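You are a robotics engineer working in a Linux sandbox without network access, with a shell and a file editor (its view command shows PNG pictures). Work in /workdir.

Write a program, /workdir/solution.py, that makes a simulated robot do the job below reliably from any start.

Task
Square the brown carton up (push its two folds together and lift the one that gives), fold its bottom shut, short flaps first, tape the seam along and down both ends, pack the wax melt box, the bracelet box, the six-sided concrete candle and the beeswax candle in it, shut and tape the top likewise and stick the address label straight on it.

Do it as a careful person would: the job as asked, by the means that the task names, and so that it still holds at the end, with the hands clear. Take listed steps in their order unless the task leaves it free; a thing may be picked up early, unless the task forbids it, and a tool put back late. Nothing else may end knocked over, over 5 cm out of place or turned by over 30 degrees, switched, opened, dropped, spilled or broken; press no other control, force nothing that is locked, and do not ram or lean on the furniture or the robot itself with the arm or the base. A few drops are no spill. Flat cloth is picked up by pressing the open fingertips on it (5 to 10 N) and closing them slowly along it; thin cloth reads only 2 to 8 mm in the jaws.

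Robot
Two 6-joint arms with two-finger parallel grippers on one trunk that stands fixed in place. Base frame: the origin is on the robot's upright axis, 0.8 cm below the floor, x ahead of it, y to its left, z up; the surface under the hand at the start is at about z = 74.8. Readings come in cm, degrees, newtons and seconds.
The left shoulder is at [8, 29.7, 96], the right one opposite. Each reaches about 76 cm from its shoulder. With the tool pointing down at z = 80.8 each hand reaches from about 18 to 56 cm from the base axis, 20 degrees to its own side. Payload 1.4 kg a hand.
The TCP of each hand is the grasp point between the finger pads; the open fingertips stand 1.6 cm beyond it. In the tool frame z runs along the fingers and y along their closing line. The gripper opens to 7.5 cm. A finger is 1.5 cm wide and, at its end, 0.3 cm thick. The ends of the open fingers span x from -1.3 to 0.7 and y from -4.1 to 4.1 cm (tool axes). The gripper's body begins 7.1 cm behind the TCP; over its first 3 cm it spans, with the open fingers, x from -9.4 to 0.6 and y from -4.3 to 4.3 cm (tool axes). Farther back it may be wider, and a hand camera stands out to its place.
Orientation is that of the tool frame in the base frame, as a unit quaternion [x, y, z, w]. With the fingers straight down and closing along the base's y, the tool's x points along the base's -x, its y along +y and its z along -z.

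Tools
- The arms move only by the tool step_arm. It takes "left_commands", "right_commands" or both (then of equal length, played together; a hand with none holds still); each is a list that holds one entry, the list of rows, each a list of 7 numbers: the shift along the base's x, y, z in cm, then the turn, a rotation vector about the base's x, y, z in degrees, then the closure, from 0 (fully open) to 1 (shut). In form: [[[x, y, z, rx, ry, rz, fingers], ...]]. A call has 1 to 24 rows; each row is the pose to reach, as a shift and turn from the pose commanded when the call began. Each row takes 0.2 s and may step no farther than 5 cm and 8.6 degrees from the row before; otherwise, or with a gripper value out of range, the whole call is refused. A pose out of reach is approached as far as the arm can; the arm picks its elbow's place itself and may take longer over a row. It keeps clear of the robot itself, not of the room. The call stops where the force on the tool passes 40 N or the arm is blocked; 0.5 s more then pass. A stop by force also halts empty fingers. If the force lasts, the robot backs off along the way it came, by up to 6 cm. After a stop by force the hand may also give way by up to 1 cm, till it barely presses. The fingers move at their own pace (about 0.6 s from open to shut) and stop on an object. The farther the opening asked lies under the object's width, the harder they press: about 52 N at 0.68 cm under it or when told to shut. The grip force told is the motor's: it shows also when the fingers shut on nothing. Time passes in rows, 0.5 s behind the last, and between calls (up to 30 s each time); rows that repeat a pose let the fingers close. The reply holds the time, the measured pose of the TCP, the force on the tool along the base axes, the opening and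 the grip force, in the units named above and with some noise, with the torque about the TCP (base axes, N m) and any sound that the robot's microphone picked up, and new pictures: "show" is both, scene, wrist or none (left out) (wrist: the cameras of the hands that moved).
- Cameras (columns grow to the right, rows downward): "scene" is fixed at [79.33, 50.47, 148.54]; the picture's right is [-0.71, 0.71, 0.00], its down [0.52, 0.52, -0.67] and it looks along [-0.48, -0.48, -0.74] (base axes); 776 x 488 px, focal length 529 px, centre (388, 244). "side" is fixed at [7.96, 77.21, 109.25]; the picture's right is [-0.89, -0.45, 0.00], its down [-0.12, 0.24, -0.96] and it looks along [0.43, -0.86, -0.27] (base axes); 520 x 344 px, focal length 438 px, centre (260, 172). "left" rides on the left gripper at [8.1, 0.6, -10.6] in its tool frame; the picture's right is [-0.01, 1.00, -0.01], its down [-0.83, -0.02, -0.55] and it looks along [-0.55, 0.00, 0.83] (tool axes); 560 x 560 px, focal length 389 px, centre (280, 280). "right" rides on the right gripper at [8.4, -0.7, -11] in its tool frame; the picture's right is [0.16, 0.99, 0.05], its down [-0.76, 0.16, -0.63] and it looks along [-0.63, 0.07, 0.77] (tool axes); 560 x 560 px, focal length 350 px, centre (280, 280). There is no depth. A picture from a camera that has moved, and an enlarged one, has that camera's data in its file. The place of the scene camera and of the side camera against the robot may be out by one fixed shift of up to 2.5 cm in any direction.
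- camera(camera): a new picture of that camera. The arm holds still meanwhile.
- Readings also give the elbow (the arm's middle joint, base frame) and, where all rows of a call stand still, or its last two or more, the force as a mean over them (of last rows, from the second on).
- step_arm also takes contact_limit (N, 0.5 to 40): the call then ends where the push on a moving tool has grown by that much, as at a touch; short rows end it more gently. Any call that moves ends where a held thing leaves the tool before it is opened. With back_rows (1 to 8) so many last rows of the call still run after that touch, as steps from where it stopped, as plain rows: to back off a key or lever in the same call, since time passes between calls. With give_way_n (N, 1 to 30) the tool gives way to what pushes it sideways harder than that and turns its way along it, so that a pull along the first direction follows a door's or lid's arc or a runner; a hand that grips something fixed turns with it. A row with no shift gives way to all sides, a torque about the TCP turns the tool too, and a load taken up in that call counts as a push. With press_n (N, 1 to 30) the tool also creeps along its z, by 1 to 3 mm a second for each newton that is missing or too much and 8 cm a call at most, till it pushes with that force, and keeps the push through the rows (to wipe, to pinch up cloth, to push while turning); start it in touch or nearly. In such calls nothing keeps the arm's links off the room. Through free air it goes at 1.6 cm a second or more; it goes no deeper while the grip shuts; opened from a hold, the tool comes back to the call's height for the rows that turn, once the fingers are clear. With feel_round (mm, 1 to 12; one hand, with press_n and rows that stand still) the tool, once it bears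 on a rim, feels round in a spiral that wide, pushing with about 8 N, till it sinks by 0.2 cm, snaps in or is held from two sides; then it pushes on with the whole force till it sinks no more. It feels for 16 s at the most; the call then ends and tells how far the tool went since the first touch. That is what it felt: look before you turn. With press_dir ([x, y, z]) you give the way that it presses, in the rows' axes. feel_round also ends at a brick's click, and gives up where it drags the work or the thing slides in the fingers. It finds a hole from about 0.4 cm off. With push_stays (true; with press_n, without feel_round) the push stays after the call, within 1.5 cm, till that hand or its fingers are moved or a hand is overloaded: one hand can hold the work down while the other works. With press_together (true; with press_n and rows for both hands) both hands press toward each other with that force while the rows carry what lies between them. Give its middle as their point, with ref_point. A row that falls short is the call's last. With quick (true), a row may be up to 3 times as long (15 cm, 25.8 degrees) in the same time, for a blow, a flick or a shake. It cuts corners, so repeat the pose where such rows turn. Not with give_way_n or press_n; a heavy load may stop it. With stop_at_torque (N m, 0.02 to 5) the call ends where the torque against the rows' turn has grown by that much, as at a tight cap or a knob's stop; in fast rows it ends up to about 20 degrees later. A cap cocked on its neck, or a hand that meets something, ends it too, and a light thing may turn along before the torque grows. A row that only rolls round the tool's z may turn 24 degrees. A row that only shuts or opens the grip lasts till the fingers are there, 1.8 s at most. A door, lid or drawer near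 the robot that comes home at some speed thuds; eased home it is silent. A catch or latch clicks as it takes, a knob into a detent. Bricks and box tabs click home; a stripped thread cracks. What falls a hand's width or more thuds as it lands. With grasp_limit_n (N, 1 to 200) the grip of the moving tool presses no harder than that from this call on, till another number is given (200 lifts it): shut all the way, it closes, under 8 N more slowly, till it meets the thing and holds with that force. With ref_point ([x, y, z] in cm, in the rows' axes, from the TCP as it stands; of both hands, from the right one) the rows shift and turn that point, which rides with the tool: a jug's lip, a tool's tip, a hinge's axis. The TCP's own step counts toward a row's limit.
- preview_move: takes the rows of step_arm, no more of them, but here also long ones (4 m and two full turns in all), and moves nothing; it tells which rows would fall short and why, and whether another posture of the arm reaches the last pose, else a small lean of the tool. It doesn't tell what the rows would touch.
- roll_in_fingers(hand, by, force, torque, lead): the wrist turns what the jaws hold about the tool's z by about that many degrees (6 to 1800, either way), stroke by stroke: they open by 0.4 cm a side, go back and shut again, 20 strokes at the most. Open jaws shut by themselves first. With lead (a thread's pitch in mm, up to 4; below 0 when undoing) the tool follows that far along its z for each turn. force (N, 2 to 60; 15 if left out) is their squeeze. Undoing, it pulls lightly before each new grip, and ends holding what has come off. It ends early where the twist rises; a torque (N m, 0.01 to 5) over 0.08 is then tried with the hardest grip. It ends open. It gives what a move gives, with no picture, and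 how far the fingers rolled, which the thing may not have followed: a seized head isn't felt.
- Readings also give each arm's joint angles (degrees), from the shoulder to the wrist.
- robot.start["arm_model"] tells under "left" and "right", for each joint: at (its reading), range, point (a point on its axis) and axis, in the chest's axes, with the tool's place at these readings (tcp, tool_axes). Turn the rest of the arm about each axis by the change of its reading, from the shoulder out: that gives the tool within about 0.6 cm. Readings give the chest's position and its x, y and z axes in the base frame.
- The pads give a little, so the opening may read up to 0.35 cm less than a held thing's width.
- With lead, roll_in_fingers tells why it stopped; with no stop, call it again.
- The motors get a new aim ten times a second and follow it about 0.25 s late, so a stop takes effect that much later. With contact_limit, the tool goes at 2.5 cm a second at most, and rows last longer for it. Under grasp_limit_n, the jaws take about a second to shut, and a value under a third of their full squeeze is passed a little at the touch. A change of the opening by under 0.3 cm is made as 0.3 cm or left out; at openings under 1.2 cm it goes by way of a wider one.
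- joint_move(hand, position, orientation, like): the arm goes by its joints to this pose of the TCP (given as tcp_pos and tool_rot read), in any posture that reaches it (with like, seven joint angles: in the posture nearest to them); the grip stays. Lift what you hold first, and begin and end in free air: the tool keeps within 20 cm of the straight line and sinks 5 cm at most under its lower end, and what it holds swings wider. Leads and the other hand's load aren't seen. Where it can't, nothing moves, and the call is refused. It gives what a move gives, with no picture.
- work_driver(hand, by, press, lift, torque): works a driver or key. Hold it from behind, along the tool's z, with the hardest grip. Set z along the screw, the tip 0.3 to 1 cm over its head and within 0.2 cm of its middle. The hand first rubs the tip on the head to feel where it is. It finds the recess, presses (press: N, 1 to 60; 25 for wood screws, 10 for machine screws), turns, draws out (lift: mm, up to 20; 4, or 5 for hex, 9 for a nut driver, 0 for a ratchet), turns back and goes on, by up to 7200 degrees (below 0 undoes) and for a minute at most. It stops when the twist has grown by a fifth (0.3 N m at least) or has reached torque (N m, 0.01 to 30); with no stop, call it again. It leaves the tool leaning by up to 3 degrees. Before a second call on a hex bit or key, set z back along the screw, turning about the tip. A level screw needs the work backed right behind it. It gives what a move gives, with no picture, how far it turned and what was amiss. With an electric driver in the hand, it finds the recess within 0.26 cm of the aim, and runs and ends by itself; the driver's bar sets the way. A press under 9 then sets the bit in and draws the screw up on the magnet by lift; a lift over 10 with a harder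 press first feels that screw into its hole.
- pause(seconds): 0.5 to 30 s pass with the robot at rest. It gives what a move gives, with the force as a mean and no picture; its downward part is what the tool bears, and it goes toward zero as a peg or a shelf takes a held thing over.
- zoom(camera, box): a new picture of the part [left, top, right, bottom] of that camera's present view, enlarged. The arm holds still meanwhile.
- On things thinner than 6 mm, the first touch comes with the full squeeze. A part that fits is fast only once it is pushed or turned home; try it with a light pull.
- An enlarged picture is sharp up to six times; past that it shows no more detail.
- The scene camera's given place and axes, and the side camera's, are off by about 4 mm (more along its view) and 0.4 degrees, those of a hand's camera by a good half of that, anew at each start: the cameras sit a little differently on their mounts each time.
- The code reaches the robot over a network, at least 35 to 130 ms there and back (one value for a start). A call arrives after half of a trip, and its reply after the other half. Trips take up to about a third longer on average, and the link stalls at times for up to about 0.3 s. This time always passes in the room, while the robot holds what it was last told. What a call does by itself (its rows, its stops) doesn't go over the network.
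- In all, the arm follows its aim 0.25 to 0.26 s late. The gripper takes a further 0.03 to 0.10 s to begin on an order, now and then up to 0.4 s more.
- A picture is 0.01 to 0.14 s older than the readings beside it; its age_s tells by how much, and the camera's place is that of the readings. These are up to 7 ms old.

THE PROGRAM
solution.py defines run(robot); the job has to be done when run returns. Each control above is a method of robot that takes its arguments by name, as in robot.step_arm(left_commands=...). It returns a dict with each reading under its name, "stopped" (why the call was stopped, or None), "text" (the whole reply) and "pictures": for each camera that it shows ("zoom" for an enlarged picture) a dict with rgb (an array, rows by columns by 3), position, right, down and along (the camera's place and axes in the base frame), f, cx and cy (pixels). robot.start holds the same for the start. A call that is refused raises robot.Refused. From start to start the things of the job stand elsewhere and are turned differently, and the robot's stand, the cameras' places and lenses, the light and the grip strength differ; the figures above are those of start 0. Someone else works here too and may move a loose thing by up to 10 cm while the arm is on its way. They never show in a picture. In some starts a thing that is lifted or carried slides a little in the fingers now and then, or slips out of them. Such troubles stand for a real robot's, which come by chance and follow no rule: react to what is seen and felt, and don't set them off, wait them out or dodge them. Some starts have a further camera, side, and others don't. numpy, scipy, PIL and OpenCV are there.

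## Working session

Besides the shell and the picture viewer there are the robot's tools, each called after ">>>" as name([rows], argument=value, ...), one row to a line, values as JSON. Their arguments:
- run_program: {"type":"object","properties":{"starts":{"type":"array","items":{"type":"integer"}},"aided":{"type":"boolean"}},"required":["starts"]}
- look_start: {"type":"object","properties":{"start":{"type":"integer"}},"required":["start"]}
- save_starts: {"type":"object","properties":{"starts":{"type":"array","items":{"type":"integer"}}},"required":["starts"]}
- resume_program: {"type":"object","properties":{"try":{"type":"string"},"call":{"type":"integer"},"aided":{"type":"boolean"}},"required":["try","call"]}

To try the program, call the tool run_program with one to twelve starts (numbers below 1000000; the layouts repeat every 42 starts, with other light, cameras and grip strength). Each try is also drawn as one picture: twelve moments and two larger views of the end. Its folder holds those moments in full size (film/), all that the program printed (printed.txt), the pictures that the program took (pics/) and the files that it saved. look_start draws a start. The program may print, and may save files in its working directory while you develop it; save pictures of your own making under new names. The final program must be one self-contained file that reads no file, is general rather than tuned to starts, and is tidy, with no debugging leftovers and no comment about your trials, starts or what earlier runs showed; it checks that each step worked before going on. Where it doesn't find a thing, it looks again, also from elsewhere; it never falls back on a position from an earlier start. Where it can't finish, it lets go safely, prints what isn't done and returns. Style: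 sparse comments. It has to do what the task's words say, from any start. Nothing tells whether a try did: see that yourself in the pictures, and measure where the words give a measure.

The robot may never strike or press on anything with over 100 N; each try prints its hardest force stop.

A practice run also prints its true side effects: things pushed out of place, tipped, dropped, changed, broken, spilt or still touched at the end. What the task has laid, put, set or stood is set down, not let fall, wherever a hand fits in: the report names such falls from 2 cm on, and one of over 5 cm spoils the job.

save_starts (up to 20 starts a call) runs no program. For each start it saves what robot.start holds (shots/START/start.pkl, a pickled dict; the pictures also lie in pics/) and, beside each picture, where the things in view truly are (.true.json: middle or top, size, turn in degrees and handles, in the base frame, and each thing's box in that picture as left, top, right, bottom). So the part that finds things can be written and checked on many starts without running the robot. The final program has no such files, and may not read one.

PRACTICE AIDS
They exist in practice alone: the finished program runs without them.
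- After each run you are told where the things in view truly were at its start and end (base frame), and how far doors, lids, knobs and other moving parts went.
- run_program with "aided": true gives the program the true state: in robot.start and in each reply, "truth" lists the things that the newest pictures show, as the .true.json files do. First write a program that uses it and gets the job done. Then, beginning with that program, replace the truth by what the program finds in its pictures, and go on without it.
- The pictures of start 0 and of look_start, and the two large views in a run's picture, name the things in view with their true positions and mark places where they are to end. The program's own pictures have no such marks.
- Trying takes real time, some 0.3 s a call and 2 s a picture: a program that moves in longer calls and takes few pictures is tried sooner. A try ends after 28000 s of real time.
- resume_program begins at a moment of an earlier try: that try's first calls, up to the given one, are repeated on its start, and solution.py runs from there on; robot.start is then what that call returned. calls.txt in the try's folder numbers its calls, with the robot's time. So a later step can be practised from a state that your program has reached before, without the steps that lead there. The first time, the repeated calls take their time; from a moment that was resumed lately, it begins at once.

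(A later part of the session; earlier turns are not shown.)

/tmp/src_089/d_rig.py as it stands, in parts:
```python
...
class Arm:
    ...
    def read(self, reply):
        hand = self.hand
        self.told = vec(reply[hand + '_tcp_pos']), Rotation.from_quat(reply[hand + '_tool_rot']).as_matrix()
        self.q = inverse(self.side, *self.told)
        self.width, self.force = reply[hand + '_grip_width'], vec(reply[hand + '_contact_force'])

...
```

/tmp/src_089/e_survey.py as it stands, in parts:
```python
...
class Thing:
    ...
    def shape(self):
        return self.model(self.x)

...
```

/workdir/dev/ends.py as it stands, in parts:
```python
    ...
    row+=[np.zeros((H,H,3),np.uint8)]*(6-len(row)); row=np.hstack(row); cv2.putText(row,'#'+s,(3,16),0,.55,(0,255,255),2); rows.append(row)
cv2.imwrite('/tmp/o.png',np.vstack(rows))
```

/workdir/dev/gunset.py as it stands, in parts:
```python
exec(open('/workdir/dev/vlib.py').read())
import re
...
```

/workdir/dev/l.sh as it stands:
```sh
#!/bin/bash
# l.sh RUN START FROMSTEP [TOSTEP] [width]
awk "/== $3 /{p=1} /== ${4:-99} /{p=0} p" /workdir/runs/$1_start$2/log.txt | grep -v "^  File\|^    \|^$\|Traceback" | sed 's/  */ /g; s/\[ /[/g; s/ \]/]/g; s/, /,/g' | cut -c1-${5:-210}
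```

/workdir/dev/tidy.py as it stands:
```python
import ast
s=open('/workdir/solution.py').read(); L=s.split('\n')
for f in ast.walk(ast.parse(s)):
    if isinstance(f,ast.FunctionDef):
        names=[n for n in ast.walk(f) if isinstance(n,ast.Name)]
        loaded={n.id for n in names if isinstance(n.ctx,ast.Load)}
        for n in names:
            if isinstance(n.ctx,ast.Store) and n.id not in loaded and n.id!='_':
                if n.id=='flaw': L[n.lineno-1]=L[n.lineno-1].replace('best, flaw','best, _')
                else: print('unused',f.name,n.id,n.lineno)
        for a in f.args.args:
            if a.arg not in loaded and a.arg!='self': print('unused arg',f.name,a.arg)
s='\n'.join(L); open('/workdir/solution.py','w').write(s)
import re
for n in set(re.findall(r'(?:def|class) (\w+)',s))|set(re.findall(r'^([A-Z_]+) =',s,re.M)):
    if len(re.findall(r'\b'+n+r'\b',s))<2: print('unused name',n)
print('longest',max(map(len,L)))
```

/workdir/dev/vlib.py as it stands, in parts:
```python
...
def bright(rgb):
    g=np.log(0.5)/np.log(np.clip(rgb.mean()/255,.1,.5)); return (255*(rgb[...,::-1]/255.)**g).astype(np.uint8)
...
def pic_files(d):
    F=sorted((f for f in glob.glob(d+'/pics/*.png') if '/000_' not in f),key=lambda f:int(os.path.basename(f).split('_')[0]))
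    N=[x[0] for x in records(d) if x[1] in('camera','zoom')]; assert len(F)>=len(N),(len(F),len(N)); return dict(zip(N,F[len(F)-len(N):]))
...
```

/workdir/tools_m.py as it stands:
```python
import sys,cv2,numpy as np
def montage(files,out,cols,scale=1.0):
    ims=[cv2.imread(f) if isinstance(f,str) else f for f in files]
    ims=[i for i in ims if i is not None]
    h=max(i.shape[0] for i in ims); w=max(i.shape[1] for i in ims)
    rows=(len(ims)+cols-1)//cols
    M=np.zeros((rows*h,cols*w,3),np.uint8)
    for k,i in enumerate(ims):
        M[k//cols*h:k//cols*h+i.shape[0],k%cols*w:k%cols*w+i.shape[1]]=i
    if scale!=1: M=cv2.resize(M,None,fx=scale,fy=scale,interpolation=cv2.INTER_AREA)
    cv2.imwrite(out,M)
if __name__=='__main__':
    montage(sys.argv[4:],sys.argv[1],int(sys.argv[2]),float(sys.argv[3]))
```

```bash
cd /workdir && cat src/g_carton.py
```

```text
# ---------------------------------------------------------------- the carton

FORK = 2.2
FOOTPRINT = np.stack(grid(np.linspace(-10.5, 10.5, 7), np.linspace(-7.5, 7.5, 5), [0]), -1)
LEFT_FLAP, NEAR_FLAP, RIGHT_FLAP, FAR_FLAP = range(5, 9)
STANDING_SPREAD = (1.5, 1.5, 0, 5, 2, 8, 8, 8, 8, 0)
TAPED_SPREAD = (1.5, 1.5, 0, 5, 0, 0, 0, 0, 0, 0)


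def flap_evidence(x, flap, views):
    shape = standing_carton(x)
    return evidence([shape.pop(3 * flap + 1)], views, shape, .35)


def right_fold(corner):
    return vec(LONG / 2 + SHORT * cos(corner), 0, BOARD + SHORT * sin(corner))


def poke_fold(side, opening, out, height, push=0., down=0., tilt=33.):
    """With one fingertip on the table, the other one's edge is as high as that fold's crease."""
    fold = right_fold(FLAT)[0] if side < 0 else -LONG / 2
    return Aim(vec(fold - side * (out + (opening + .6) * cos(tilt)), 0, height), leaning(tilt, 90 - 90 * side, 90),
               closure(opening), vec(side * push, 0, -down), vec(-.3, side * (opening / 2 + .3), 1.6))


def stop_fold(corner, push=0.):
    """The left fingertips at the lying carton's left fold; they yield as its wall leans over."""
    return poke_fold(1, 0, np.interp(corner, (104, 135), (0, 6)), max(0, corner - 110) / 16, push, 0,
                     np.interp(corner, (45, 95), (33, 48)))


def fork_fold(corner, push=0.):
    """The right fingers as a fork round the lying carton's right fold."""
    fold, seat = right_fold(corner), vec(-.3, 0, np.interp(corner, (40, 90, 135), (.2, 1, 1.5)))
    return Aim(fold, leaning(np.interp(corner, (25, 95, 135), (50, 42, 24)), 180, 90), closure(FORK),
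               -push * unit(fold + LONG / 2 * X), seat)


def pinch(hinge, angle=0., grip=None):
    """The right fingers round the middle of a long flap that leans toward +y by the angle."""
    R = turn(-angle * X)
    return Aim(hinge + 5 * R[:, 2], R @ leaning(40, 0, 0), grip, by=ZERO)


def pinch_right_flap(rim, angle=0.):
    return pinch(vec(0, -SHORT / 2 - BOARD / 2, rim), angle)


def pinch_left_flap(rim, angle=0.):
    return pinch(vec(0, SHORT / 2 + BOARD / 2, rim), -angle)


def push_short_flap(side, rim, angle, push, radius, face=1):
    """Closed fingers on the outer (1) or inner (-1) face of the short flap at that side of the crosswise carton."""
    inward = -side * X
    normal = face * (inward * cos(angle) - Z * sin(angle))
    lean = np.interp(angle, (-60, 0, 110, 160), (.7, .36, .36, -.08)) * (face > 0)
    R = frame(lean * inward - .3 * Y - Z, X)
    point = vec(side * LONG / 2, 1.5, rim) + radius * (inward * sin(angle) + Z * cos(angle)) - .5 * normal
    return Aim(point, R, 1, push * normal, vec(-.4, 0, 1.6))


def span_short_flaps(rim, x, y, z, down=0.):
    """The left fingertips on the far short flap, and the heel of that hand on the near one."""
    return Aim(vec(x, y, rim + z), turn(-5 * X) @ leaning(39, 0, 180), 1, -down * Z, vec(-5.4, 0, -1.8))


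def push_left_flap(rim, y, z, down=0., tilt=78., x=-1.5, ahead=0., roll=0.):
    """The left fingers, nearly level and across the carton."""
    return Aim(vec(x, y, rim + z), leaning(tilt, -90, -90) @ spin(roll), 1, vec(ahead, 0, -down))


def back_wall(rim, out, up=0.):
    """The left fingertips keep the carton from sliding their way."""
    return Aim(vec(-3.5, SHORT / 2 + .5 + out, rim - 1.5 + up), leaning(65, -90, -90), .1)


def push_right_flap(rim, y, z, down=0.):
    return Aim(vec(-4.5, y, rim + z), frame(vec(.75, .9, -1), Y), 1, -down * Z)


def hold_right_flap(rim, y, z, down=0.):
    return Aim(vec(-3.3, y, rim + z), leaning(32, 70, 70), 1, -down * Z)


def on_right_flap(angle, radius):
    """The y and the height of a point on its outer face."""
    return radius * sin(angle) - BOARD * cos(angle) - SHORT / 2, radius * cos(angle) + BOARD * sin(angle)


def press_right_edge(rim, azimuth, angle, push=0.):
    """The underside of the right fingers on the flap's edge."""
    R = leaning(np.interp(angle, (40, 85), (68, 38)), azimuth, azimuth + 205)
    return Aim(vec(4.2, *on_right_flap(angle, FLAP)) + rim * Z, R, 1,
               push * vec(0, np.interp(angle, (20, 45), (.35, .1)), -.9), vec(-3.2, 0, -.9))


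class Folder(Handler):
    """Sets the carton up and works its flaps."""

    taped, stretches = False, ()

    def choose_site(self, sites, cost, outline, aims, ignore=()):
        """The best site for work on the carton, which there covers the outline."""
        others = self.screens(self.carton, *ignore)
        points = seen_from_base(sites[:, None], Aim(outline, np.eye(3))).point
        cost = cost + 2 * lack(self.inset(points).min(1), 2.5) + lack(clearance(points + Z, 0, others), 3)
        series = {arm: postures(arm, sites, own) for arm, own in aims.items()}
        best, flaw = self.rig.choose(series, cost, 2, opening=2, shape=others, alone=True)
        log('site', sites[best], 'flaw %.1f cost %.1f' % (flaw, cost[best]), *[margin(q[best]).round() for q in series.values()])
        return sites[best]

    def sites(self, xs, ys, yaws):
        return np.stack(grid(xs, ys, [self.level], yaws), -1)

    def drag_way(self, goal, fraction):
        """Where the flat carton is on its way to the goal: it moves off first and turns later."""
        start = self.carton.x
        yaw = start[3] + wrap(goal[..., 3] - start[3]) * fraction ** 1.5
        a, b = (x[..., :3] + SHORT / 2 * toward(x[..., 3]) for x in (start, goal))
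        middle = b + (a - b) * (1 - fraction) ** 1.5
        return np.concatenate([middle - SHORT / 2 * toward(yaw), yaw[..., None]], -1)

    def swept(self, goal, fractions):
        x, y = grid(np.linspace(-LONG / 2, LONG / 2 + SHORT, 15), np.linspace(-1, 1, 11) * (TALL / 2 + FLAP))
        sheet = Aim(np.c_[x, y, 0 * x + 1], np.eye(3))
        return np.concatenate([seen_from_base(self.drag_way(goal, f)[..., None, :], sheet).point for f in fractions], -2)

    def make_room(self):
        """Chooses where to square the carton, and moves what lies in the way or will be hard to get at."""
        now = self.carton.x[:4]
        sites = np.vstack([now, self.sites(range(36, 54, 2), range(-4, 21, 2), range(-110, -69, 10))])
        cost = norm(wrap(sites - vec(43, 8, self.level, -90)) / vec(8, 8, 1, 25), axis=1) / 2 + .6 * (sites != now).any(1)
        aims = {self.left: [poke_fold(1, 0, 1.5, 0), *map(stop_fold, (100, 118, 135))],
                self.right: [poke_fold(-1, 1, 1.5, 0), fork_fold(90), fork_fold(135)]}
        aims[self.right] += [seen_from_base(vec(0, 0, 0, 180), aim) for aim in self.tube_pinch(90)]
        self.goal = self.choose_site(sites, cost, dots([cuboid(-12, 27, -9, 13, 0, 0)]), aims, [*self.goods, self.gun])
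        zone = [self.swept(self.goal, np.linspace(.4, 1, 4)), self.work_zone()]
        for arm, own in aims.items():
            centres, radii = arm.balls(postures(arm, self.goal, own), 2)
            zone += [(centres + np.outer(radii, unit(out - Z))).reshape(-1, 3) for out in (X, Y, -X, -Y)]
        zone = np.vstack(zone)
        for item in [*sorted(self.goods, key=lambda good: norm(good.x[:3] - shoulder(1)) - 5 * good.height), self.gun]:
            if self.room_for(item, item.x, zone) < 1 or self.awkward(item, item.x) > (1.5 if item is self.gun else 4):
                self.rig.stand_by(self.rig.other(self.arm_for(item)))
                self.set_aside(item, np.vstack([zone, self.swept(self.goal, (0, .2))]))

    def drag(self):
        """Slides the flat carton under two fingertips to where both hands reach its folds."""
        for _ in range(8):
            self.find(self.left, self.carton, 36)
            now = self.carton.x[:4]
            off = wrap(self.goal - now)
            if norm(off[:2]) < 2.2 and abs(off[3]) < 5:
                return
            way = [self.drag_way(self.goal, f) for f in np.linspace(0, min(1, 50 / (abs(off[3]) + 1)) ** .67, 5)]
            back = spin(-(now[3] + way[-1][3]) / 2)
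            nearer = np.interp((now[:3] + SHORT / 2 * toward(now[3]))[0], (42, 52), (0, 4))
            aims = {}
            for arm in self.rig.arms:
                point = SHORT / 2 * X + back @ vec(-nearer, 10 * arm.side, 1.2)
                tilt = np.arange(8, 36, 3)
                R = back @ leaning(tilt, -30 * arm.side, 0)
                q = np.concatenate([postures(arm, site, [Aim(point, R)]) for site in way], 1)
                aims[arm] = Aim(point, R[np.argmin(lack(margin(q).min(1), 10) + tilt / 20)], 1)
                self.go(arm, now, above(aims[arm], 5))
            self.play(now, {arm: [above(aim, .7)] for arm, aim in aims.items()}, 2)
            pressing = dict(press_n=4, press_dir=[0, 0, -1])
            self.rig.move({arm: [arm.order] for arm in aims}, rest=6, **pressing)
            paths = {}
            for arm, aim in aims.items():
                along = [seen_from_base(site, above(aim, .7)) for site in way]
                paths[arm] = [arm.to(b.point + 1.6 * unit(b.point - a.point), b.R) for a, b in zip(along, along[1:])]
            self.rig.move(paths, .7, **pressing)
            self.play(way[-1], {arm: [above(aim, 7)] for arm, aim in aims.items()}, 2)
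            self.carton.x[:4] = way[-1]
            self.rig.stand_by(self.right)
        raise Failed('the flat carton does not slide into place')

    def break_open(self, attempt):
        """Pushes the flat carton's folds together at their creases and lifts the right one as it gives."""
        site, arms = self.carton.x, self.rig.arms
        openings, push = {self.left: 0, self.right: (.8, 1.1, .8, 1.45)[attempt % 4]}, min(26 + 2 * attempt, 31)
        tops = dict.fromkeys(arms, 0)

        def both(out, lift, *forces):
            return {arm: [poke_fold(arm.side, openings[arm], out, tops[arm] + lift[arm is self.right], *forces)]
                    for arm in arms}

        def arc(*stages):
            paths = {arm: [] for arm in arms}
            for corner, force in stages:
                fold = right_fold(corner)
                (left,), (right,) = both(0, (0, 0), force, force * fold[2] / 30).values()
                paths[self.left].append(left)
                paths[self.right].append(right._replace(point=right.point + fold - right_fold(FLAT)))
            self.play(site, paths, .9, rest=2)

        for arm, (aim,) in both(1.3, (3, 3)).items():
            self.go(arm, site, aim)
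        for depth in (.9, .5):
            touching = both(1.3, (-depth, -depth))
            self.play(site, touching, rest=2)
            tops = {arm: arm.point(aim.by)[2] - self.level for arm, (aim,) in touching.items()}
            log('tops', vec([*tops.values()]))
        self.play(site, both(1.3, (.1, .1)))
        self.play(site, both(0, (0, 0), 9, 1.5), .5)
        self.play(site, both(0, (0, 1.5), 11, 1))
        span = norm(self.left.point() - self.right.point())
        self.play(site, both(0, (0, 1.5), push, 1), .6, rest=2)
        arc((14, .7 * push), (24, 11), (36, 9))
        log('shrink', span - norm(self.left.point() - self.right.point()))
        if span - norm(self.left.point() - self.right.point()) > 1:
            arc((50, 6), (70, 4))
            self.rig.wait(3)
            arc((55, 2), (40, 0), (30, -3))
            site[4] = 40
        else:
            arc((8, 6), (FLAT, 0))
        self.rig.move({arm: [arm.shifted(up * Z - 3 * arm.side * toward(site[3])) for up in (1, 5)] for arm in arms}, 1.5)

    def bend_over(self, furthest, seconds):
        """Leads the right fold on past square and holds it there, since the card springs back."""
        site = self.carton.x
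        corner = site[4]
        self.go(self.left, site, above(stop_fold(corner), 0, 4))
        self.go(self.right, site, above(fork_fold(corner), 0, 4)._replace(grip=closure(3.5)))
        stages = [(corner, 0), *((angle, 4) for angle in np.linspace(corner, 100, 6)),
                  *((angle, 2) for angle in np.linspace(105, furthest, 4))]
        self.play(site, {self.left: [stop_fold(*stage) for stage in stages],
                         self.right: [fork_fold(*stage) for stage in stages]}, .8)
        self.rig.wait(seconds)
        self.play(site, {self.left: [above(stop_fold(furthest), 1, 3)] * 3,
                         self.right: [fork_fold(115), fork_fold(100), above(fork_fold(90), 0, 5)]})
        site[4] = 88

    def watch_angle(self, slack, *angles):
        """Measures the place of the lying or tumbling carton and its angle, trying the likelier ones first."""
        carton = self.carton
        views = [self.rig.look(arm, carton.middle, 36, 45) for arm in self.rig.arms] + [self.rig.scene(carton.middle, 24)]
        best = Fit(0, None, None)
        for options, yaws in zip((*angles, np.hstack(angles)), (*[range(-18, 19, 6)] * 2, range(-90, 90, 9))):
            guesses = [x for angle in np.unique(options)
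                       for x in search(carton.model, np.r_[carton.x[:4], angle], 13, yaws, views, 1.5, 1)]
            found = best_fit(carton.model, guesses, (1.5, 1.5, 0, 5, slack), views, window=1.5)
            log('tube', round(found.evidence, 2), found.x, miss(carton, found.x), flaps())
            best = max(best, found, key=lambda found: found.evidence)
            if best.evidence > SURE:
                break
        if best.evidence < .35:
            raise Failed('the carton is not where it was left')
        carton.x = best.x

    def watch_tube(self):
        self.watch_angle(8, np.maximum(self.carton.x[4] + vec(-10, 0, 10), FLAT), np.arange(FLAT, 110, 10))

    def square(self):
        carton, furthest, seconds = self.carton, 132, 15
        for attempt in range(8):
            if carton.x[4] < 18:
                self.drag()
                self.break_open(attempt)
            elif carton.x[4] < 86 - attempt / 2:
                if carton.x[4] > 70:
                    furthest, seconds = 137, 30
                self.bend_over(furthest, seconds)
            else:
                return
            self.watch_tube()
        raise Failed('the carton does not stay square')

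    @staticmethod
    def tube_pinch(corner):
        """The way onto the near flap of the lying carton's upper wall, seen from the carton turned round."""
        hinge = vec(-SHORT * cos(corner), TALL / 2, SHORT * sin(corner) + .5)
        return [above(pinch(hinge - 2 * Z, 60, 0), 0, 5.5), pinch(hinge - Z, 65, 0), pinch(hinge + Z, 70)]

    def crosswise_site(self, rim):
        sites = self.sites(np.arange(38, 50), np.arange(-6, 7), range(65, 96, 5))
        aims = {arm: [push_short_flap(arm.side, rim, angle, 0, 5.5) for angle in (-30, 45, 150)] for arm in self.rig.arms}
        aims[self.right] += [pinch_right_flap(rim), above(pinch_right_flap(rim), 5)]
        cost = norm((sites - vec(41, 0, self.level, 90)) / vec(8, 8, 1, 25), axis=1)
        return self.choose_site(sites, cost, FOOTPRINT, aims)

    def stand(self):
        """Lifts the tube by a bottom flap and stands it crosswise, bottom up."""
        carton, arm = self.carton, self.right
        self.rig.stand_by(self.left)
        site, (near, onto, level) = carton.x[:4] + vec(0, 0, 0, 180), self.tube_pinch(carton.x[4])
        goal, standing = self.crosswise_site(TALL + FLAP), pinch_right_flap(TALL + FLAP)
        self.go(arm, site, near)
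        self.play(site, {arm: [onto]}, 1.5)
        self.rig.grip(arm, .7, 20)
        self.play(site, {arm: [level]})
        self.take(arm, carton, (.15, .7), 20)
        hinge = level.point - 5 * vec(0, sin(70), cos(70))
        way = [seen_from_base(site, pinch(hinge + up * Z, angle)) for up, angle in ((7, 60), (10, 40))]
        way += [seen_from_base(goal, aim) for aim in (pinch(vec(0, -4.7, TALL + FLAP + 6), 20), above(standing, 3))]
        self.play(np.zeros(4), {arm: way}, 2, swing=5, rest=2)
        self.play(goal, {arm: [standing]}, .5)
        carton.model, carton.x = standing_carton, np.r_[goal, 90, np.zeros(5)]
        self.release(carton, goal, 4.5)
        self.play(goal, {arm: [above(standing, 1, 6)]}, 2)

    def watch(self, *arms):
        """Measures the standing carton's place and flaps."""
        carton, rig = self.carton, self.rig
        target, best = carton.x[:3] + rim_height(carton.x) * Z, Fit(0, None, None)
        views = [rig.look(arm, target, 32, 50) for arm in arms] + [rig.scene(carton.middle, 22)]
        spread, enough = (TAPED_SPREAD, .32) if self.taped else (STANDING_SPREAD, .4)
        loose = range(4) if arms and not self.taped else ()
        for reach, yaws in ((0, ()), (14, range(-24, 25, 6)), (21, range(-90, 90, 8))):
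            guesses = search(standing_carton, carton.x, reach, yaws, views, 1.5, 3) if reach else [carton.x]
            _, x, places = best_fit(standing_carton, guesses, spread, views, window=1.5)
            for view, place in zip(views, places):
                view.eye, view.R = place
            for flap in loose:
                options = [np.r_[x[:5 + flap], angle, x[6 + flap:]] for angle in np.r_[x[5 + flap], -72:110:5]]
                x = max(options, key=lambda x: flap_evidence(x, flap, views) - min(abs(x - carton.x)[5 + flap], 30) / 600)
            found = fit(standing_carton, x, spread, views, .6)
            log('watch', round(found.evidence, 2), found.x.round(1), miss(carton, found.x), flaps())
            best = max(best, found, key=lambda found: found.evidence)
            if best.evidence > enough + .07:
                break
        if best.evidence < enough:
            raise Failed('the carton is not standing as it should')
        carton.x = best.x
        return views

    def bend_short_flaps(self, furthest, seconds):
        carton, arms = self.carton, self.rig.arms
        rim, paths = rim_height(carton.x) - BOARD, {}
        for arm, flap in zip(arms, (FAR_FLAP, NEAR_FLAP)):
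            angle, push = carton.x[flap], partial(push_short_flap, arm.side, rim)
            self.go(arm, carton.x, push(angle - 25, 0, 9.5))
            paths[arm] = [push(angle - 14, 0, 6.5)] + [push(a, min(6, (a - angle) / 12), np.interp(a, (40, 110), (5.5, 4.3)))
                                                       for a in np.linspace(angle, furthest, 9)]
        self.play(carton.x, paths, .8)
        self.rig.wait(seconds)
        back = ((.8 * furthest, 3, 4.3), (.57 * furthest, 0, 4.5), (25, 0, 8))
        self.play(carton.x, {arm: [push_short_flap(arm.side, rim, *stage) for stage in back] for arm in arms})
        carton.x[[NEAR_FLAP, FAR_FLAP]] = .61 * furthest
        self.watch(*arms)
        return carton.x[[NEAR_FLAP, FAR_FLAP]].min()

    def fold_short_flaps(self):
        """Bends them far past level, so that they stay level when let go."""
        self.watch(*self.rig.arms)
        self.clear_long_flaps()
        if not any(self.bend_short_flaps(*bend) > 82 for bend in ((148, 8), (158, 12), (168, 20))):
            raise Failed('the short flaps do not stay folded')

    def carry(self, goal):
        """Moves the standing carton by its right flap."""
        carton, arm = self.carton, self.right
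        for attempt in range(4):
            off = wrap(goal - carton.x[:4])
            if norm(off[:2]) < 1.5 + attempt / 4 and abs(off[3]) < 5 + attempt:
                return
            grasp = pinch_right_flap(rim_height(carton.x), carton.x[RIGHT_FLAP])
            self.rig.stand_by(self.left)
            self.go(arm, carton.x, above(grasp, 3, 4)._replace(grip=closure(5)))
            self.play(carton.x, {arm: [grasp]}, 2)
            self.take(arm, carton, (.15, .7), 30)
            way = [seen_from_base(carton.x[:4] + f * off, above(grasp, .5)) for f in np.linspace(0, 1, 8)]
            self.play(np.zeros(4), {arm: [*way, seen_from_base(goal, grasp)]}, 1.2, swing=4, rest=2)
            self.settle(arm, goal, grasp, .8)
            self.rig.move({arm: [Order(*arm.told, None)]}, 1)
            self.release(carton, goal, 4)
            self.rig.move({arm: [arm.shifted(3 * Z - 4 * arm.order.R[:, 2])]})
            self.watch(*self.rig.arms)
        raise Failed('the carton does not get to its place')

    def crease_long_flap(self, flap, furthest):
        """Breaks the stiff crease in the fingers, since a push would slide the light carton away."""
        site, arm = self.carton.x, self.right
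        pinched = partial(pinch_left_flap if flap == LEFT_FLAP else pinch_right_flap, rim_height(site))
        self.rig.stand_by(self.left)
        self.go(arm, site, above(pinched(site[flap]), 3, 4)._replace(grip=closure(5)))
        self.play(site, {arm: [pinched(site[flap])]}, 2)
        self.rig.grip(arm, 1, 40)
        bending = [pinched(angle)._replace(force=-7 * Z) for angle in np.linspace(site[flap], furthest, 4)]
        site[flap] = furthest - 21 * np.sign(furthest)
        self.play(site, {arm: [*bending, pinched(site[flap])]}, swing=3)
        self.rig.grip(arm, closure(4))
        self.play(site, {arm: [above(pinched(site[flap]), 2, 5)]}, 2)

    def clear_long_flaps(self, most=None):
        """Bends those outward that lean in by more than that; to jam the short ones they need hardly lean at all."""
        for flap in (LEFT_FLAP, RIGHT_FLAP):
            for furthest in (-28, -36):
                if self.carton.x[flap] > (most or 1.5 * (1 - self.rig.attempt)):
                    self.crease_long_flap(flap, furthest)
                    self.watch(*self.rig.arms)

    def plough_right_flap(self, rim):
        """The left hand meanwhile backs the light carton."""
        site, left, right = self.carton.x, self.left, self.right
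        push, hold = partial(push_right_flap, rim), partial(hold_right_flap, rim)
        self.go(left, site, back_wall(rim, 2.5))
        self.play(site, {left: [back_wall(rim, -.3)]})
        self.go(right, site, push(-10.8, 5.8))
        self.play(site, {right: [push(-8, 5.8), push(-4.3, 5.2, 1)]}, .7)
        self.play(site, {right: [push(.4, 4.8), push(-.1, 2.5, 2), push(-1.6, .6, 7), push(-3.4, .6, 12)]}, .8)
        self.play(site, {left: [back_wall(rim, 3.5, 1)]}, 2)
        self.play(site, {right: [push(-4.4, 1, 1), hold(-4.8, 1, 1), hold(-3.6, .3, 17)]})

    def trap_short_flaps(self, rim):
        """The left hand holds both springy short flaps down until the right long flap leans over them."""
        site, left, right = self.carton.x, self.left, self.right
        span, start = partial(span_short_flaps, rim), site[RIGHT_FLAP]
        press = max((partial(press_right_edge, rim, azimuth) for azimuth in range(46, 77, 2)),
                    key=lambda aim: min(margin(postures(right, site, [aim(start), aim(40), aim(88)])).min(), 14))
        self.rig.stand_by(right)
        self.go(left, site, span(.3, 1.8, 9))
        self.play(site, {left: [span(.3, 1.8, 3.5), span(-.2, 1.8, 1.2, 3), span(-1.3, 1.8, -.4, 8)]}, .8, rest=3)
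        self.go(right, site, above(press(start), 2.5))
        self.play(site, {right: [press(start), *(press(angle, 7.5) for angle in np.linspace(start, max(start, 27), 4))]}, .7)
        self.play(site, {left: [span(-1.8, 2.4, 1), span(-4, 2.8, 5), span(-5.5, 3.5, 10), span(-5, 10, 11)]}, 1.5)
        self.play(site, {right: [press(angle, 5.5) for angle in (45, 60, 75, 88)]}, .7)
        self.rig.wait(5)
        self.play(site, {right: [press(75, 3), press(62, 1), press(50), above(press(48), 4)]})
        site[[NEAR_FLAP, RIGHT_FLAP, FAR_FLAP]] = 86, 48, 86
        self.watch(left, right)
        if self.carton.x[RIGHT_FLAP] < 30:
            raise Failed('the long flap does not get over the short ones')

    def lower_right_flap(self, rim):
        """Follows the leaning flap's arc, since a finger that slides on it drags the carton along."""
        site, hold = self.carton.x, partial(hold_right_flap, rim)
        arc = [hold(*on_right_flap(angle, 3.9), down) for angle, down in np.linspace((site[RIGHT_FLAP], 0), (90, 17), 5)]
        self.go(self.right, site, above(arc[0], 0, 4))
        self.play(site, {self.right: arc}, .7)

    def fold_left_flap(self, rim):
        """The right hand meanwhile keeps its flap and the carton down."""
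        carton, left, right = self.carton, self.left, self.right
        site, push, hold = carton.x, partial(push_left_flap, rim), partial(hold_right_flap, rim)
        site[[NEAR_FLAP, RIGHT_FLAP, FAR_FLAP]] = 90
        self.watch(left)
        self.go(left, carton.x, push(11, 6.4, 0, 62))
        anchor = right.point()
        self.play(carton.x, {left: [push(8, 6.4, 0, 62), push(4.5, 6.3, 0, 66), push(1.5, 6), push(0, 5), push(-1.6, 3.5)]}, .7)
        slid = np.pad(1.2 * (right.point() - anchor)[:2], (0, len(site) - 2))
        site, carton.x = site + slid, carton.x + slid
        self.play(carton.x, {left: [push(-2, 2), push(-2.4, .6, 3), push(-2.4, -.1, 14)]}, .7)
        self.play(site, {right: [hold(-3.6, .6), hold(-4.4, 3), push_right_flap(rim, -7.6, 10)]}, 1.5)
        self.play(carton.x, {left: [push(-2.4, -.1, 14, roll=28)]})
        carton.x[LEFT_FLAP] = 90

    def fold_long_flaps(self):
        """Ends with the left fingers across both flaps."""
        carton = self.carton
        rim = rim_height(carton.x) + .1
        if carton.x[RIGHT_FLAP] < 30:
            self.carry(self.taping_site(rim))
        if carton.x[[NEAR_FLAP, FAR_FLAP]].min() < 78 and carton.x[RIGHT_FLAP] < 30:
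            self.trap_short_flaps(rim)
        elif carton.x[[LEFT_FLAP, RIGHT_FLAP]].max() < 18:
            self.crease_long_flap(LEFT_FLAP, 48)
        (self.plough_right_flap if carton.x[RIGHT_FLAP] < 30 else self.lower_right_flap)(rim)
        self.fold_left_flap(rim)
        self.seat = carton.x
        self.watch(self.right)
        moved = wrap(carton.x - self.seat)
        if carton.x[[LEFT_FLAP, RIGHT_FLAP]].min() < 78 or norm(moved[:2]) > 3 or abs(moved[3]) > 10:
            raise Failed('the long flaps are not shut')
```

```bash
cd /workdir && cat dev/vlib.py | head -60; cat dev/b.sh; ls runs/090_start135/pics | sed -n 1,400p | grep -E "^3[2-5]"; ls runs/090_start135/film
```

```text
import pickle,sys,glob,time,os,json
sys.path.insert(0,'/workdir')
from tools_m import montage
for f in sorted(glob.glob('/workdir/src/[a-z]_*.py'))+['/workdir/dev/h.py']: exec(compile(open(f).read(),f,'exec'))
Rig.move=_move
def log(*a): print(DEV['n'],*a)
def bright(rgb):
    g=np.log(0.5)/np.log(np.clip(rgb.mean()/255,.1,.5)); return (255*(rgb[...,::-1]/255.)**g).astype(np.uint8)
def draw(v,shapes,tag='',screens=()):
    im=bright(v.rgb); im[~v.free]=im[~v.free]*[1,.6,.6]
    for shape in shapes:
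        i,j,t=v.samples(shape,screens,5); V=corners(shape)
        for u in v.project(V[i]+t*(V[j]-V[i])): cv2.circle(im,tuple(int(a) for a in np.clip(u*8,-1e5,1e5)),7,(0,255,0),-1,cv2.LINE_AA,3)
    cv2.putText(im,tag,(5,25),0,.8,(0,255,255),2); return im
def crop(v,shape,size=380,pad=12,tag=''):
    u=v.project(corners(shape)); c=(u.min(0)+u.max(0))/2; r=(u.max(0)-u.min(0)).max()/2+pad; k=size/2/r
    im=cv2.warpAffine(bright(v.rgb),np.array([[k,0,size/2-k*c[0]],[0,k,size/2-k*c[1]]]),(size,size),flags=cv2.INTER_CUBIC)
    i,j,t=v.samples(shape,(),7/k); V=corners(shape)
    for u in (v.project(V[i]+t*(V[j]-V[i]))-c)*k+size/2: cv2.circle(im,tuple(int(a) for a in np.clip(u*8,-1e5,1e5)),8,(0,255,0),-1,cv2.LINE_AA,3)
    cv2.putText(im,tag,(3,16),0,.5,(0,255,255),1); return im
def true_flat(T):
    C=T['brown carton']; c=vec(C['centre']); return vec(c[0],c[1],c[2]-.18,C['yaw'],2.1)
def records(d):
    L=[]
    with open(d+'/rec.pkl','rb') as g:
        while 1:
            try: L.append(pickle.load(g))
            except EOFError: return L
import functools
@functools.cache
def pic_files(d):
    F=sorted((f for f in glob.glob(d+'/pics/*.png') if '/000_' not in f),key=lambda f:int(os.path.basename(f).split('_')[0]))
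    N=[x[0] for x in records(d) if x[1] in('camera','zoom')]; assert len(F)>=len(N),(len(F),len(N)); return dict(zip(N,F[len(F)-len(N):]))
class Fake:
    """Kinematic stand-in; with a run folder it replays that run's pictures and the readings before them."""
    Refused=KeyError
    def __init__(s,start=None,d=None,after=0):
        s.d=d; s.start=start or (pickle.load(open(d+'/start.pkl','rb')) if not after else None); s.L=[x for x in records(d) if x[0]>after] if d else None; s.rig=None; s.truth={}
    def state(s):
        r={'stopped':None,'heard':'rip'}
        if s.L is not None:
            for n,tool,k,x in s.L:
                if tool in('camera','zoom'): break
                r.update({a:b for a,b in x.items() if a.startswith(('left_','right_'))})
        return r
    def step_arm(s,**k):
        r=s.state()
        for a in s.rig.arms:
            if a.hand+'_commands' in k:
                rows=vec(k[a.hand+'_commands'][0]); assert np.isfinite(rows).all() and len(rows)<=24
                if s.L is None:
                    r.update({a.hand+'_tcp_pos':a.order.p+rows[-1,:3],a.hand+'_tool_rot':Rotation.from_matrix(turn(rows[-1,3:6])@a.order.R).as_quat(),a.hand+'_grip_width':max(.03,7.5*(1-rows[-1,6])),a.hand+'_contact_force':ZERO})
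        DEV['t']+=.2*len(rows)+.6; return r
    def pause(s,**k): return s.state()
    joint_move=pause
    def picture(s,name):
        if s.L is None: return {'pictures':{name:s.start['pictures']['scene' if name=='zoom' else name]}}
        r=s.state()
        while s.L[0][1] not in('camera','zoom'): s.L.pop(0)
        n,tool,k,x=s.L.pop(0); DEV['n']=n
#!/bin/bash
# b.sh LAST : dev build; b.sh final : clean build
cd /workdir; cat src/[a-z]_*.py > solution.py
if [ "$1" = final ]; then sed -i '/^ *log(.*)$/d' solution.py; python3 dev/tidy.py; else cat dev/h.py $2 >> solution.py; echo "LAST = ${1:-99}" >> solution.py; fi
python3 -m py_compile solution.py; python3 -m pyflakes solution.py 2>/dev/null | grep -v "imported but\|redefinition"; wc -l solution.py
333_left.json
333_left.png
335_right.json
335_right.png
336_zoom.json
336_zoom.png
339_left.json
339_left.png
341_right.json
341_right.png
342_zoom.json
342_zoom.png
354_left.json
354_left.png
356_right.json
356_right.png
357_zoom.json
357_zoom.png
00_0s.png
01_23s.png
02_54s.png
03_112s.png
04_143s.png
05_183s.png
06_233s.png
07_298s.png
08_374s.png
09_533s.png
10_665s.png
11_782s.png
```

```bash
cd /workdir && cat > /tmp/p.py <<'E'
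exec(open('/workdir/dev/vlib.py').read())
d='runs/090_start135'
P=pic_files(d)
ks=[k for k in P if 320<k<353]
print(ks)
ims=[]
for k in ks:
    im=cv2.imread(P[k]); im=bright(im[...,::-1]); im=cv2.resize(im,(480,480*im.shape[0]//im.shape[1])); cv2.putText(im,str(k),(5,25),0,.8,(0,255,255),2); ims.append(im)
import inspect
print(inspect.getsource(montage))
H=max(i.shape[0] for i in ims)
ims=[np.pad(i,((0,H-i.shape[0]),(0,0),(0,0))) for i in ims]
rows=[np.hstack(ims[i:i+3]) for i in range(0,9,3)]
cv2.imwrite('/tmp/o.png',np.vstack(rows))
E
python3 /tmp/p.py
```

```text
[322, 324, 325, 335, 337, 338, 348, 350, 351]
def montage(files,out,cols,scale=1.0):
    ims=[cv2.imread(f) if isinstance(f,str) else f for f in files]
    ims=[i for i in ims if i is not None]
    h=max(i.shape[0] for i in ims); w=max(i.shape[1] for i in ims)
    rows=(len(ims)+cols-1)//cols
    M=np.zeros((rows*h,cols*w,3),np.uint8)
    for k,i in enumerate(ims):
        M[k//cols*h:k//cols*h+i.shape[0],k%cols*w:k%cols*w+i.shape[1]]=i
    if scale!=1: M=cv2.resize(M,None,fx=scale,fy=scale,interpolation=cv2.INTER_AREA)
    cv2.imwrite(out,M)
```

View /tmp/o.png

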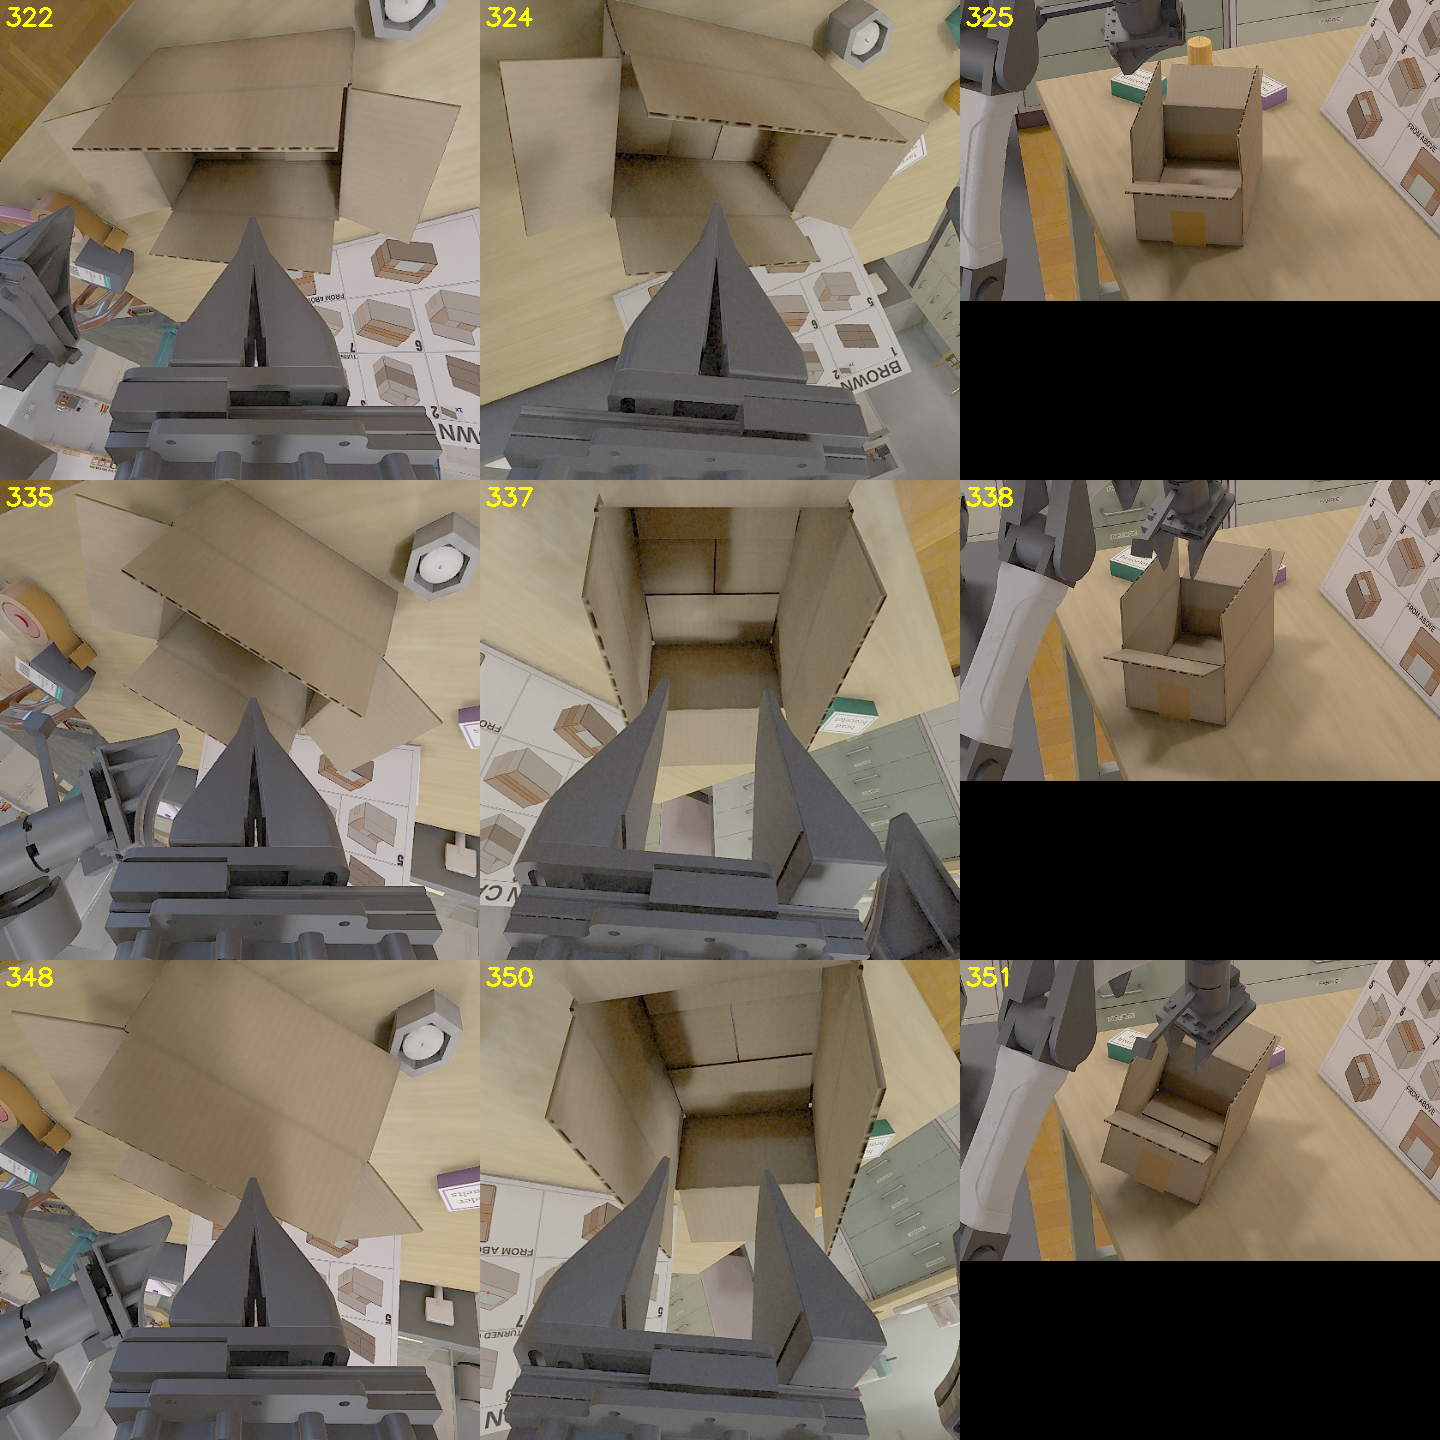

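```bash
cd /workdir && for r in 089 090; do for d in runs/${r}_start*; do s=${d##*start}; echo "#$s"; dev/l.sh $r $s 0 17 400 | grep -E "==|crease_long_flap:(1770|1773|1774|17[0-9][0-9])" | awk '/==/{h=$0;next} {print substr(h,index(h,"=="),24), $0}' | grep -v "== 5 \|== 12 " | awk '{k=$0} /w0\.[0-9]+ /{print}' | sed -E 's/R\[[^]]*\]//; s/B[-0-9,]+ //' | cut -c1-170; done; done
```

```text
#111
== 11 fold_top_short_fla 459 943s crease_long_flap:1769  F[-4 -5 0] w0.27 m42 C[33.9,13.4,79.5] y72 t90 w90/90 T-64,-62,2,1 
== 11 fold_top_short_fla 460 948s crease_long_flap:1772  F[-5 -8 -3] w0.25 m28 C[34.3,13.5,79.5] y73 t90 w90/- T-64,-62,-8,1 
== 11 fold_top_short_fla 471 966s crease_long_flap:1769  F[5 4 4] w0.27 m43 C[34.0,13.5,79.5] y73 t90 w90/90 T-64,-62,-8,3 
== 11 fold_top_short_fla 472 971s crease_long_flap:1772  F[9 4 3] w0.27 m8 C[34.0,13.9,79.6] y72 t90 w90/90 T-64,-62,-8,-5 
#112
== 4 fold_short_flaps 131 277s crease_long_flap:1769  F[-4 -3 0] w0.28 m44 C[32.6,0.1,86.2] y-90 t90 w86/94 T-,-0,1,- 
== 4 fold_short_flaps 132 281s crease_long_flap:1772  F[-4 -4 1] w0.28 m22 C[32.9,0.1,86.2] y-90 t90 w86/94 T-,-0,-1,- 
#113
== 4 fold_short_flaps 144 298s crease_long_flap:1769  F[0 -2 0] w0.28 m46 C[32.5,0.9,85.9] y-90 t90 w84/96 T-,-0,1,- 
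== 4 fold_short_flaps 145 303s crease_long_flap:1772  F[-5 -2 0] w0.28 m22 C[33.1,1.1,86.0] y-90 t88 w84/96 T-,-0,-1,- 
== 10 pack 320 689s crease_long_flap:1769  F[-8 -7 0] w0.28 m40 C[36.3,13.6,78.5] y69 t90 w90/90 T-63,-62,1,8 
== 10 pack 321 694s crease_long_flap:1772  F[12 8 2] w0.28 m-1 C[35.3,14.3,81.6] y70 t100 w90/90 T-63,-62,1,3 
== 10 pack 332 712s crease_long_flap:1769  F[-10 -8 0] w0.28 m35 C[36.2,14.0,78.5] y69 t90 w90/90 T-63,-62,1,5 
== 10 pack 334 718s crease_long_flap:1772  F[7 5 0] w0.28 m1 C[34.7,14.2,83.7] y71 t109 w90/90 T-63,-62,1,6 
== 11 fold_top_short_fla 475 951s crease_long_flap:1769  F[-9 -8 0] w0.28 m38 C[37.4,13.4,78.5] y64 t90 w90/90 T-63,-62,1,5 
== 11 fold_top_short_fla 476 956s crease_long_flap:1772  F[11 4 2] w0.28 m6 C[37.7,13.1,78.9] y66 t90 w90/90 T-63,-62,1,-6 
#114
#115
== 4 fold_short_flaps 188 382s crease_long_flap:1769  F[1 -1 1] w0.26 m47 C[36.6,0.7,87.8] y-110 t90 w90/90 T-,0,1,- 
== 4 fold_short_flaps 189 387s crease_long_flap:1772  F[-5 -3 0] w0.27 m37 C[36.7,0.9,87.9] y-110 t90 w90/90 T-,0,-1,- 
== 10 pack 362 746s crease_long_flap:1769  F[3 2 4] w0.29 m35 C[37.4,11.6,80.4] y64 t90 w89/91 T-64,-63,1,4 
== 10 pack 363 751s crease_long_flap:1772  F[2 1 0] w0.29 m-0 C[37.0,12.1,82.0] y65 t95 w89/91 T-64,-63,1,-2 
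#116
#117
== 10 pack 315 673s crease_long_flap:1769  F[-10 -6 0] w0.29 m41 C[38.0,11.9,80.1] y64 t90 w91/89 T-70,-64,0,8 
== 10 pack 316 678s crease_long_flap:1772  F[11 5 1] w0.29 m2 C[36.1,12.8,84.3] y65 t105 w91/89 T-70,-64,0,6 
== 10 pack 327 698s crease_long_flap:1769  F[2 2 3] w0.29 m38 C[38.3,12.6,80.1] y61 t90 w91/89 T-69,-64,0,6 
== 10 pack 329 705s crease_long_flap:1772  F[-1 0 1] w0.29 m1 C[36.7,13.1,85.6] y63 t111 w91/89 T-69,-64,0,5 
== 11 fold_top_short_fla 447 902s crease_long_flap:1769  F[-11 -8 0] w0.29 m36 C[40.2,12.3,80.1] y57 t90 w91/89 T-69,-64,0,5 
== 11 fold_top_short_fla 448 907s crease_long_flap:1772  F[10 4 3] w0.29 m4 C[40.3,12.1,80.4] y58 t90 w91/89 T-69,-64,0,-7 
#118
== 4 fold_short_flaps 180 391s crease_long_flap:1769  F[-5 -2 1] w0.28 m45 C[37.8,-1.5,87.6] y-109 t90 w90/90 T-,0,1,- 
== 4 fold_short_flaps 181 396s crease_long_flap:1772  F[-5 -4 0] w0.28 m34 C[37.9,-1.5,87.6] y-110 t90 w90/90 T-,0,-1,- 
#119
#120
== 10 pack 331 720s crease_long_flap:1769  F[4 3 4] w0.27 m42 C[38.4,11.6,79.1] y65 t90 w88/92 T-66,-66,0,7 
== 10 pack 332 726s crease_long_flap:1772  F[10 5 2] w0.27 m3 C[36.5,12.0,83.6] y67 t106 w88/92 T-66,-66,0,7 
== 10 pack 343 745s crease_long_flap:1769  F[5 2 2] w0.27 m40 C[39.3,11.3,79.1] y63 t90 w88/92 T-66,-66,0,6 
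== 10 pack 344 751s crease_long_flap:1772  F[-1 1 0] w0.27 m3 C[38.1,11.7,84.3] y64 t109 w88/92 T-66,-66,0,4 
== 10 pack 460 951s crease_long_flap:1769  F[-9 -5 0] w0.27 m37 C[40.1,9.8,79.1] y65 t90 w88/92 T-66,-65,0,5 
== 10 pack 461 956s crease_long_flap:1772  F[11 5 2] w0.27 m0 C[40.3,9.6,79.4] y66 t90 w88/92 T-66,-65,0,-6 
#146
#151
#126
#127
== 10 pack 321 701s crease_long_flap:1770  F[-4 -5 0] w0.28 m38 C[35.1,12.7,79.0] y69 t90 w90/90 T-68,-64,-0,5 
== 10 pack 322 706s crease_long_flap:1773  F[10 8 1] w0.28 m6 C[34.3,13.2,81.3] y71 t97 w90/90 T-68,-64,-0,0 
#128
== 10 pack 343 734s crease_long_flap:1770  F[7 3 3] w0.27 m30 C[40.2,10.7,79.6] y64 t90 w90/90 T-63,-63,0,4 
== 10 pack 344 740s crease_long_flap:1773  F[11 6 2] w0.27 m-0 C[39.5,11.0,82.2] y65 t98 w90/90 T-63,-63,0,1 
#129
== 10 pack 387 779s crease_long_flap:1770  F[6 3 4] w0.27 m29 C[39.7,10.8,80.4] y64 t90 w88/92 T-66,-64,1,4 
== 10 pack 388 784s crease_long_flap:1773  F[11 6 2] w0.27 m-0 C[38.2,11.4,84.0] y65 t102 w88/92 T-66,-64,1,4 
== 11 fold_top_short_fla 525 999s crease_long_flap:1770  F[0 0 5] w0.27 m29 C[39.5,11.1,80.4] y63 t90 w88/92 T-66,-64,1,3 
== 11 fold_top_short_fla 526 1004s crease_long_flap:1773  F[10 3 2] w0.30 m2 C[39.8,11.3,80.7] y64 t90 w88/92 T-66,-64,1,-7 
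#130
#131
#132
== 4 fold_short_flaps 156 311s crease_long_flap:1770  F[-1 -1 0] w0.24 m32 C[37.4,-2.0,87.6] y-104 t90 w89/91 T-,0,-,1 
== 4 fold_short_flaps 157 316s crease_long_flap:1773  F[-4 -1 -3] w0.24 m4 C[37.7,-2.0,89.1] y-103 t92 w88/92 T-,0,-,-1 
#133
#134
#135
== 10 pack 330 672s crease_long_flap:1770  F[2 1 1] w0.29 m41 C[34.7,13.7,80.2] y69 t90 w89/91 T-67,-64,1,5 
== 10 pack 331 677s crease_long_flap:1773  F[10 7 2] w0.29 m9 C[32.7,14.1,84.2] y71 t104 w89/91 T-67,-64,1,5 
== 10 pack 342 694s crease_long_flap:1770  F[4 4 5] w0.29 m45 C[36.0,16.1,80.2] y57 t90 w89/91 T-66,-63,1,4 
== 10 pack 344 701s crease_long_flap:1773  F[10 6 2] w0.29 m15 C[34.3,16.6,85.5] y58 t111 w89/91 T-66,-63,1,5 
#136
#137
== 10 pack 419 895s crease_long_flap:1770  F[4 2 3] w0.27 m40 C[35.5,14.8,80.4] y69 t90 w90/90 T-63,-62,-0,6 
== 10 pack 420 900s crease_long_flap:1773  F[10 7 2] w0.27 m5 C[33.2,15.2,84.6] y70 t105 w90/90 T-62,-61,-0,6 
== 10 pack 431 918s crease_long_flap:1770  F[3 3 2] w0.27 m39 C[35.4,15.0,80.4] y67 t90 w90/90 T-62,-61,-0,4 
== 10 pack 432 923s crease_long_flap:1773  F[-6 -4 0] w0.27 m1 C[33.7,14.8,86.0] y69 t110 w90/90 T-62,-61,-0,4 
== 11 fold_top_short_fla 550 1116s crease_long_flap:1770  F[-9 -8 -1] w0.27 m42 C[37.2,15.9,80.4] y58 t90 w90/90 T-62,-61,-0,3 
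== 11 fold_top_short_fla 551 1122s crease_long_flap:1773  F[-2 -3 0] w0.27 m16 C[37.4,15.8,80.5] y58 t90 w90/90 T-62,-61,-0,-7 
```

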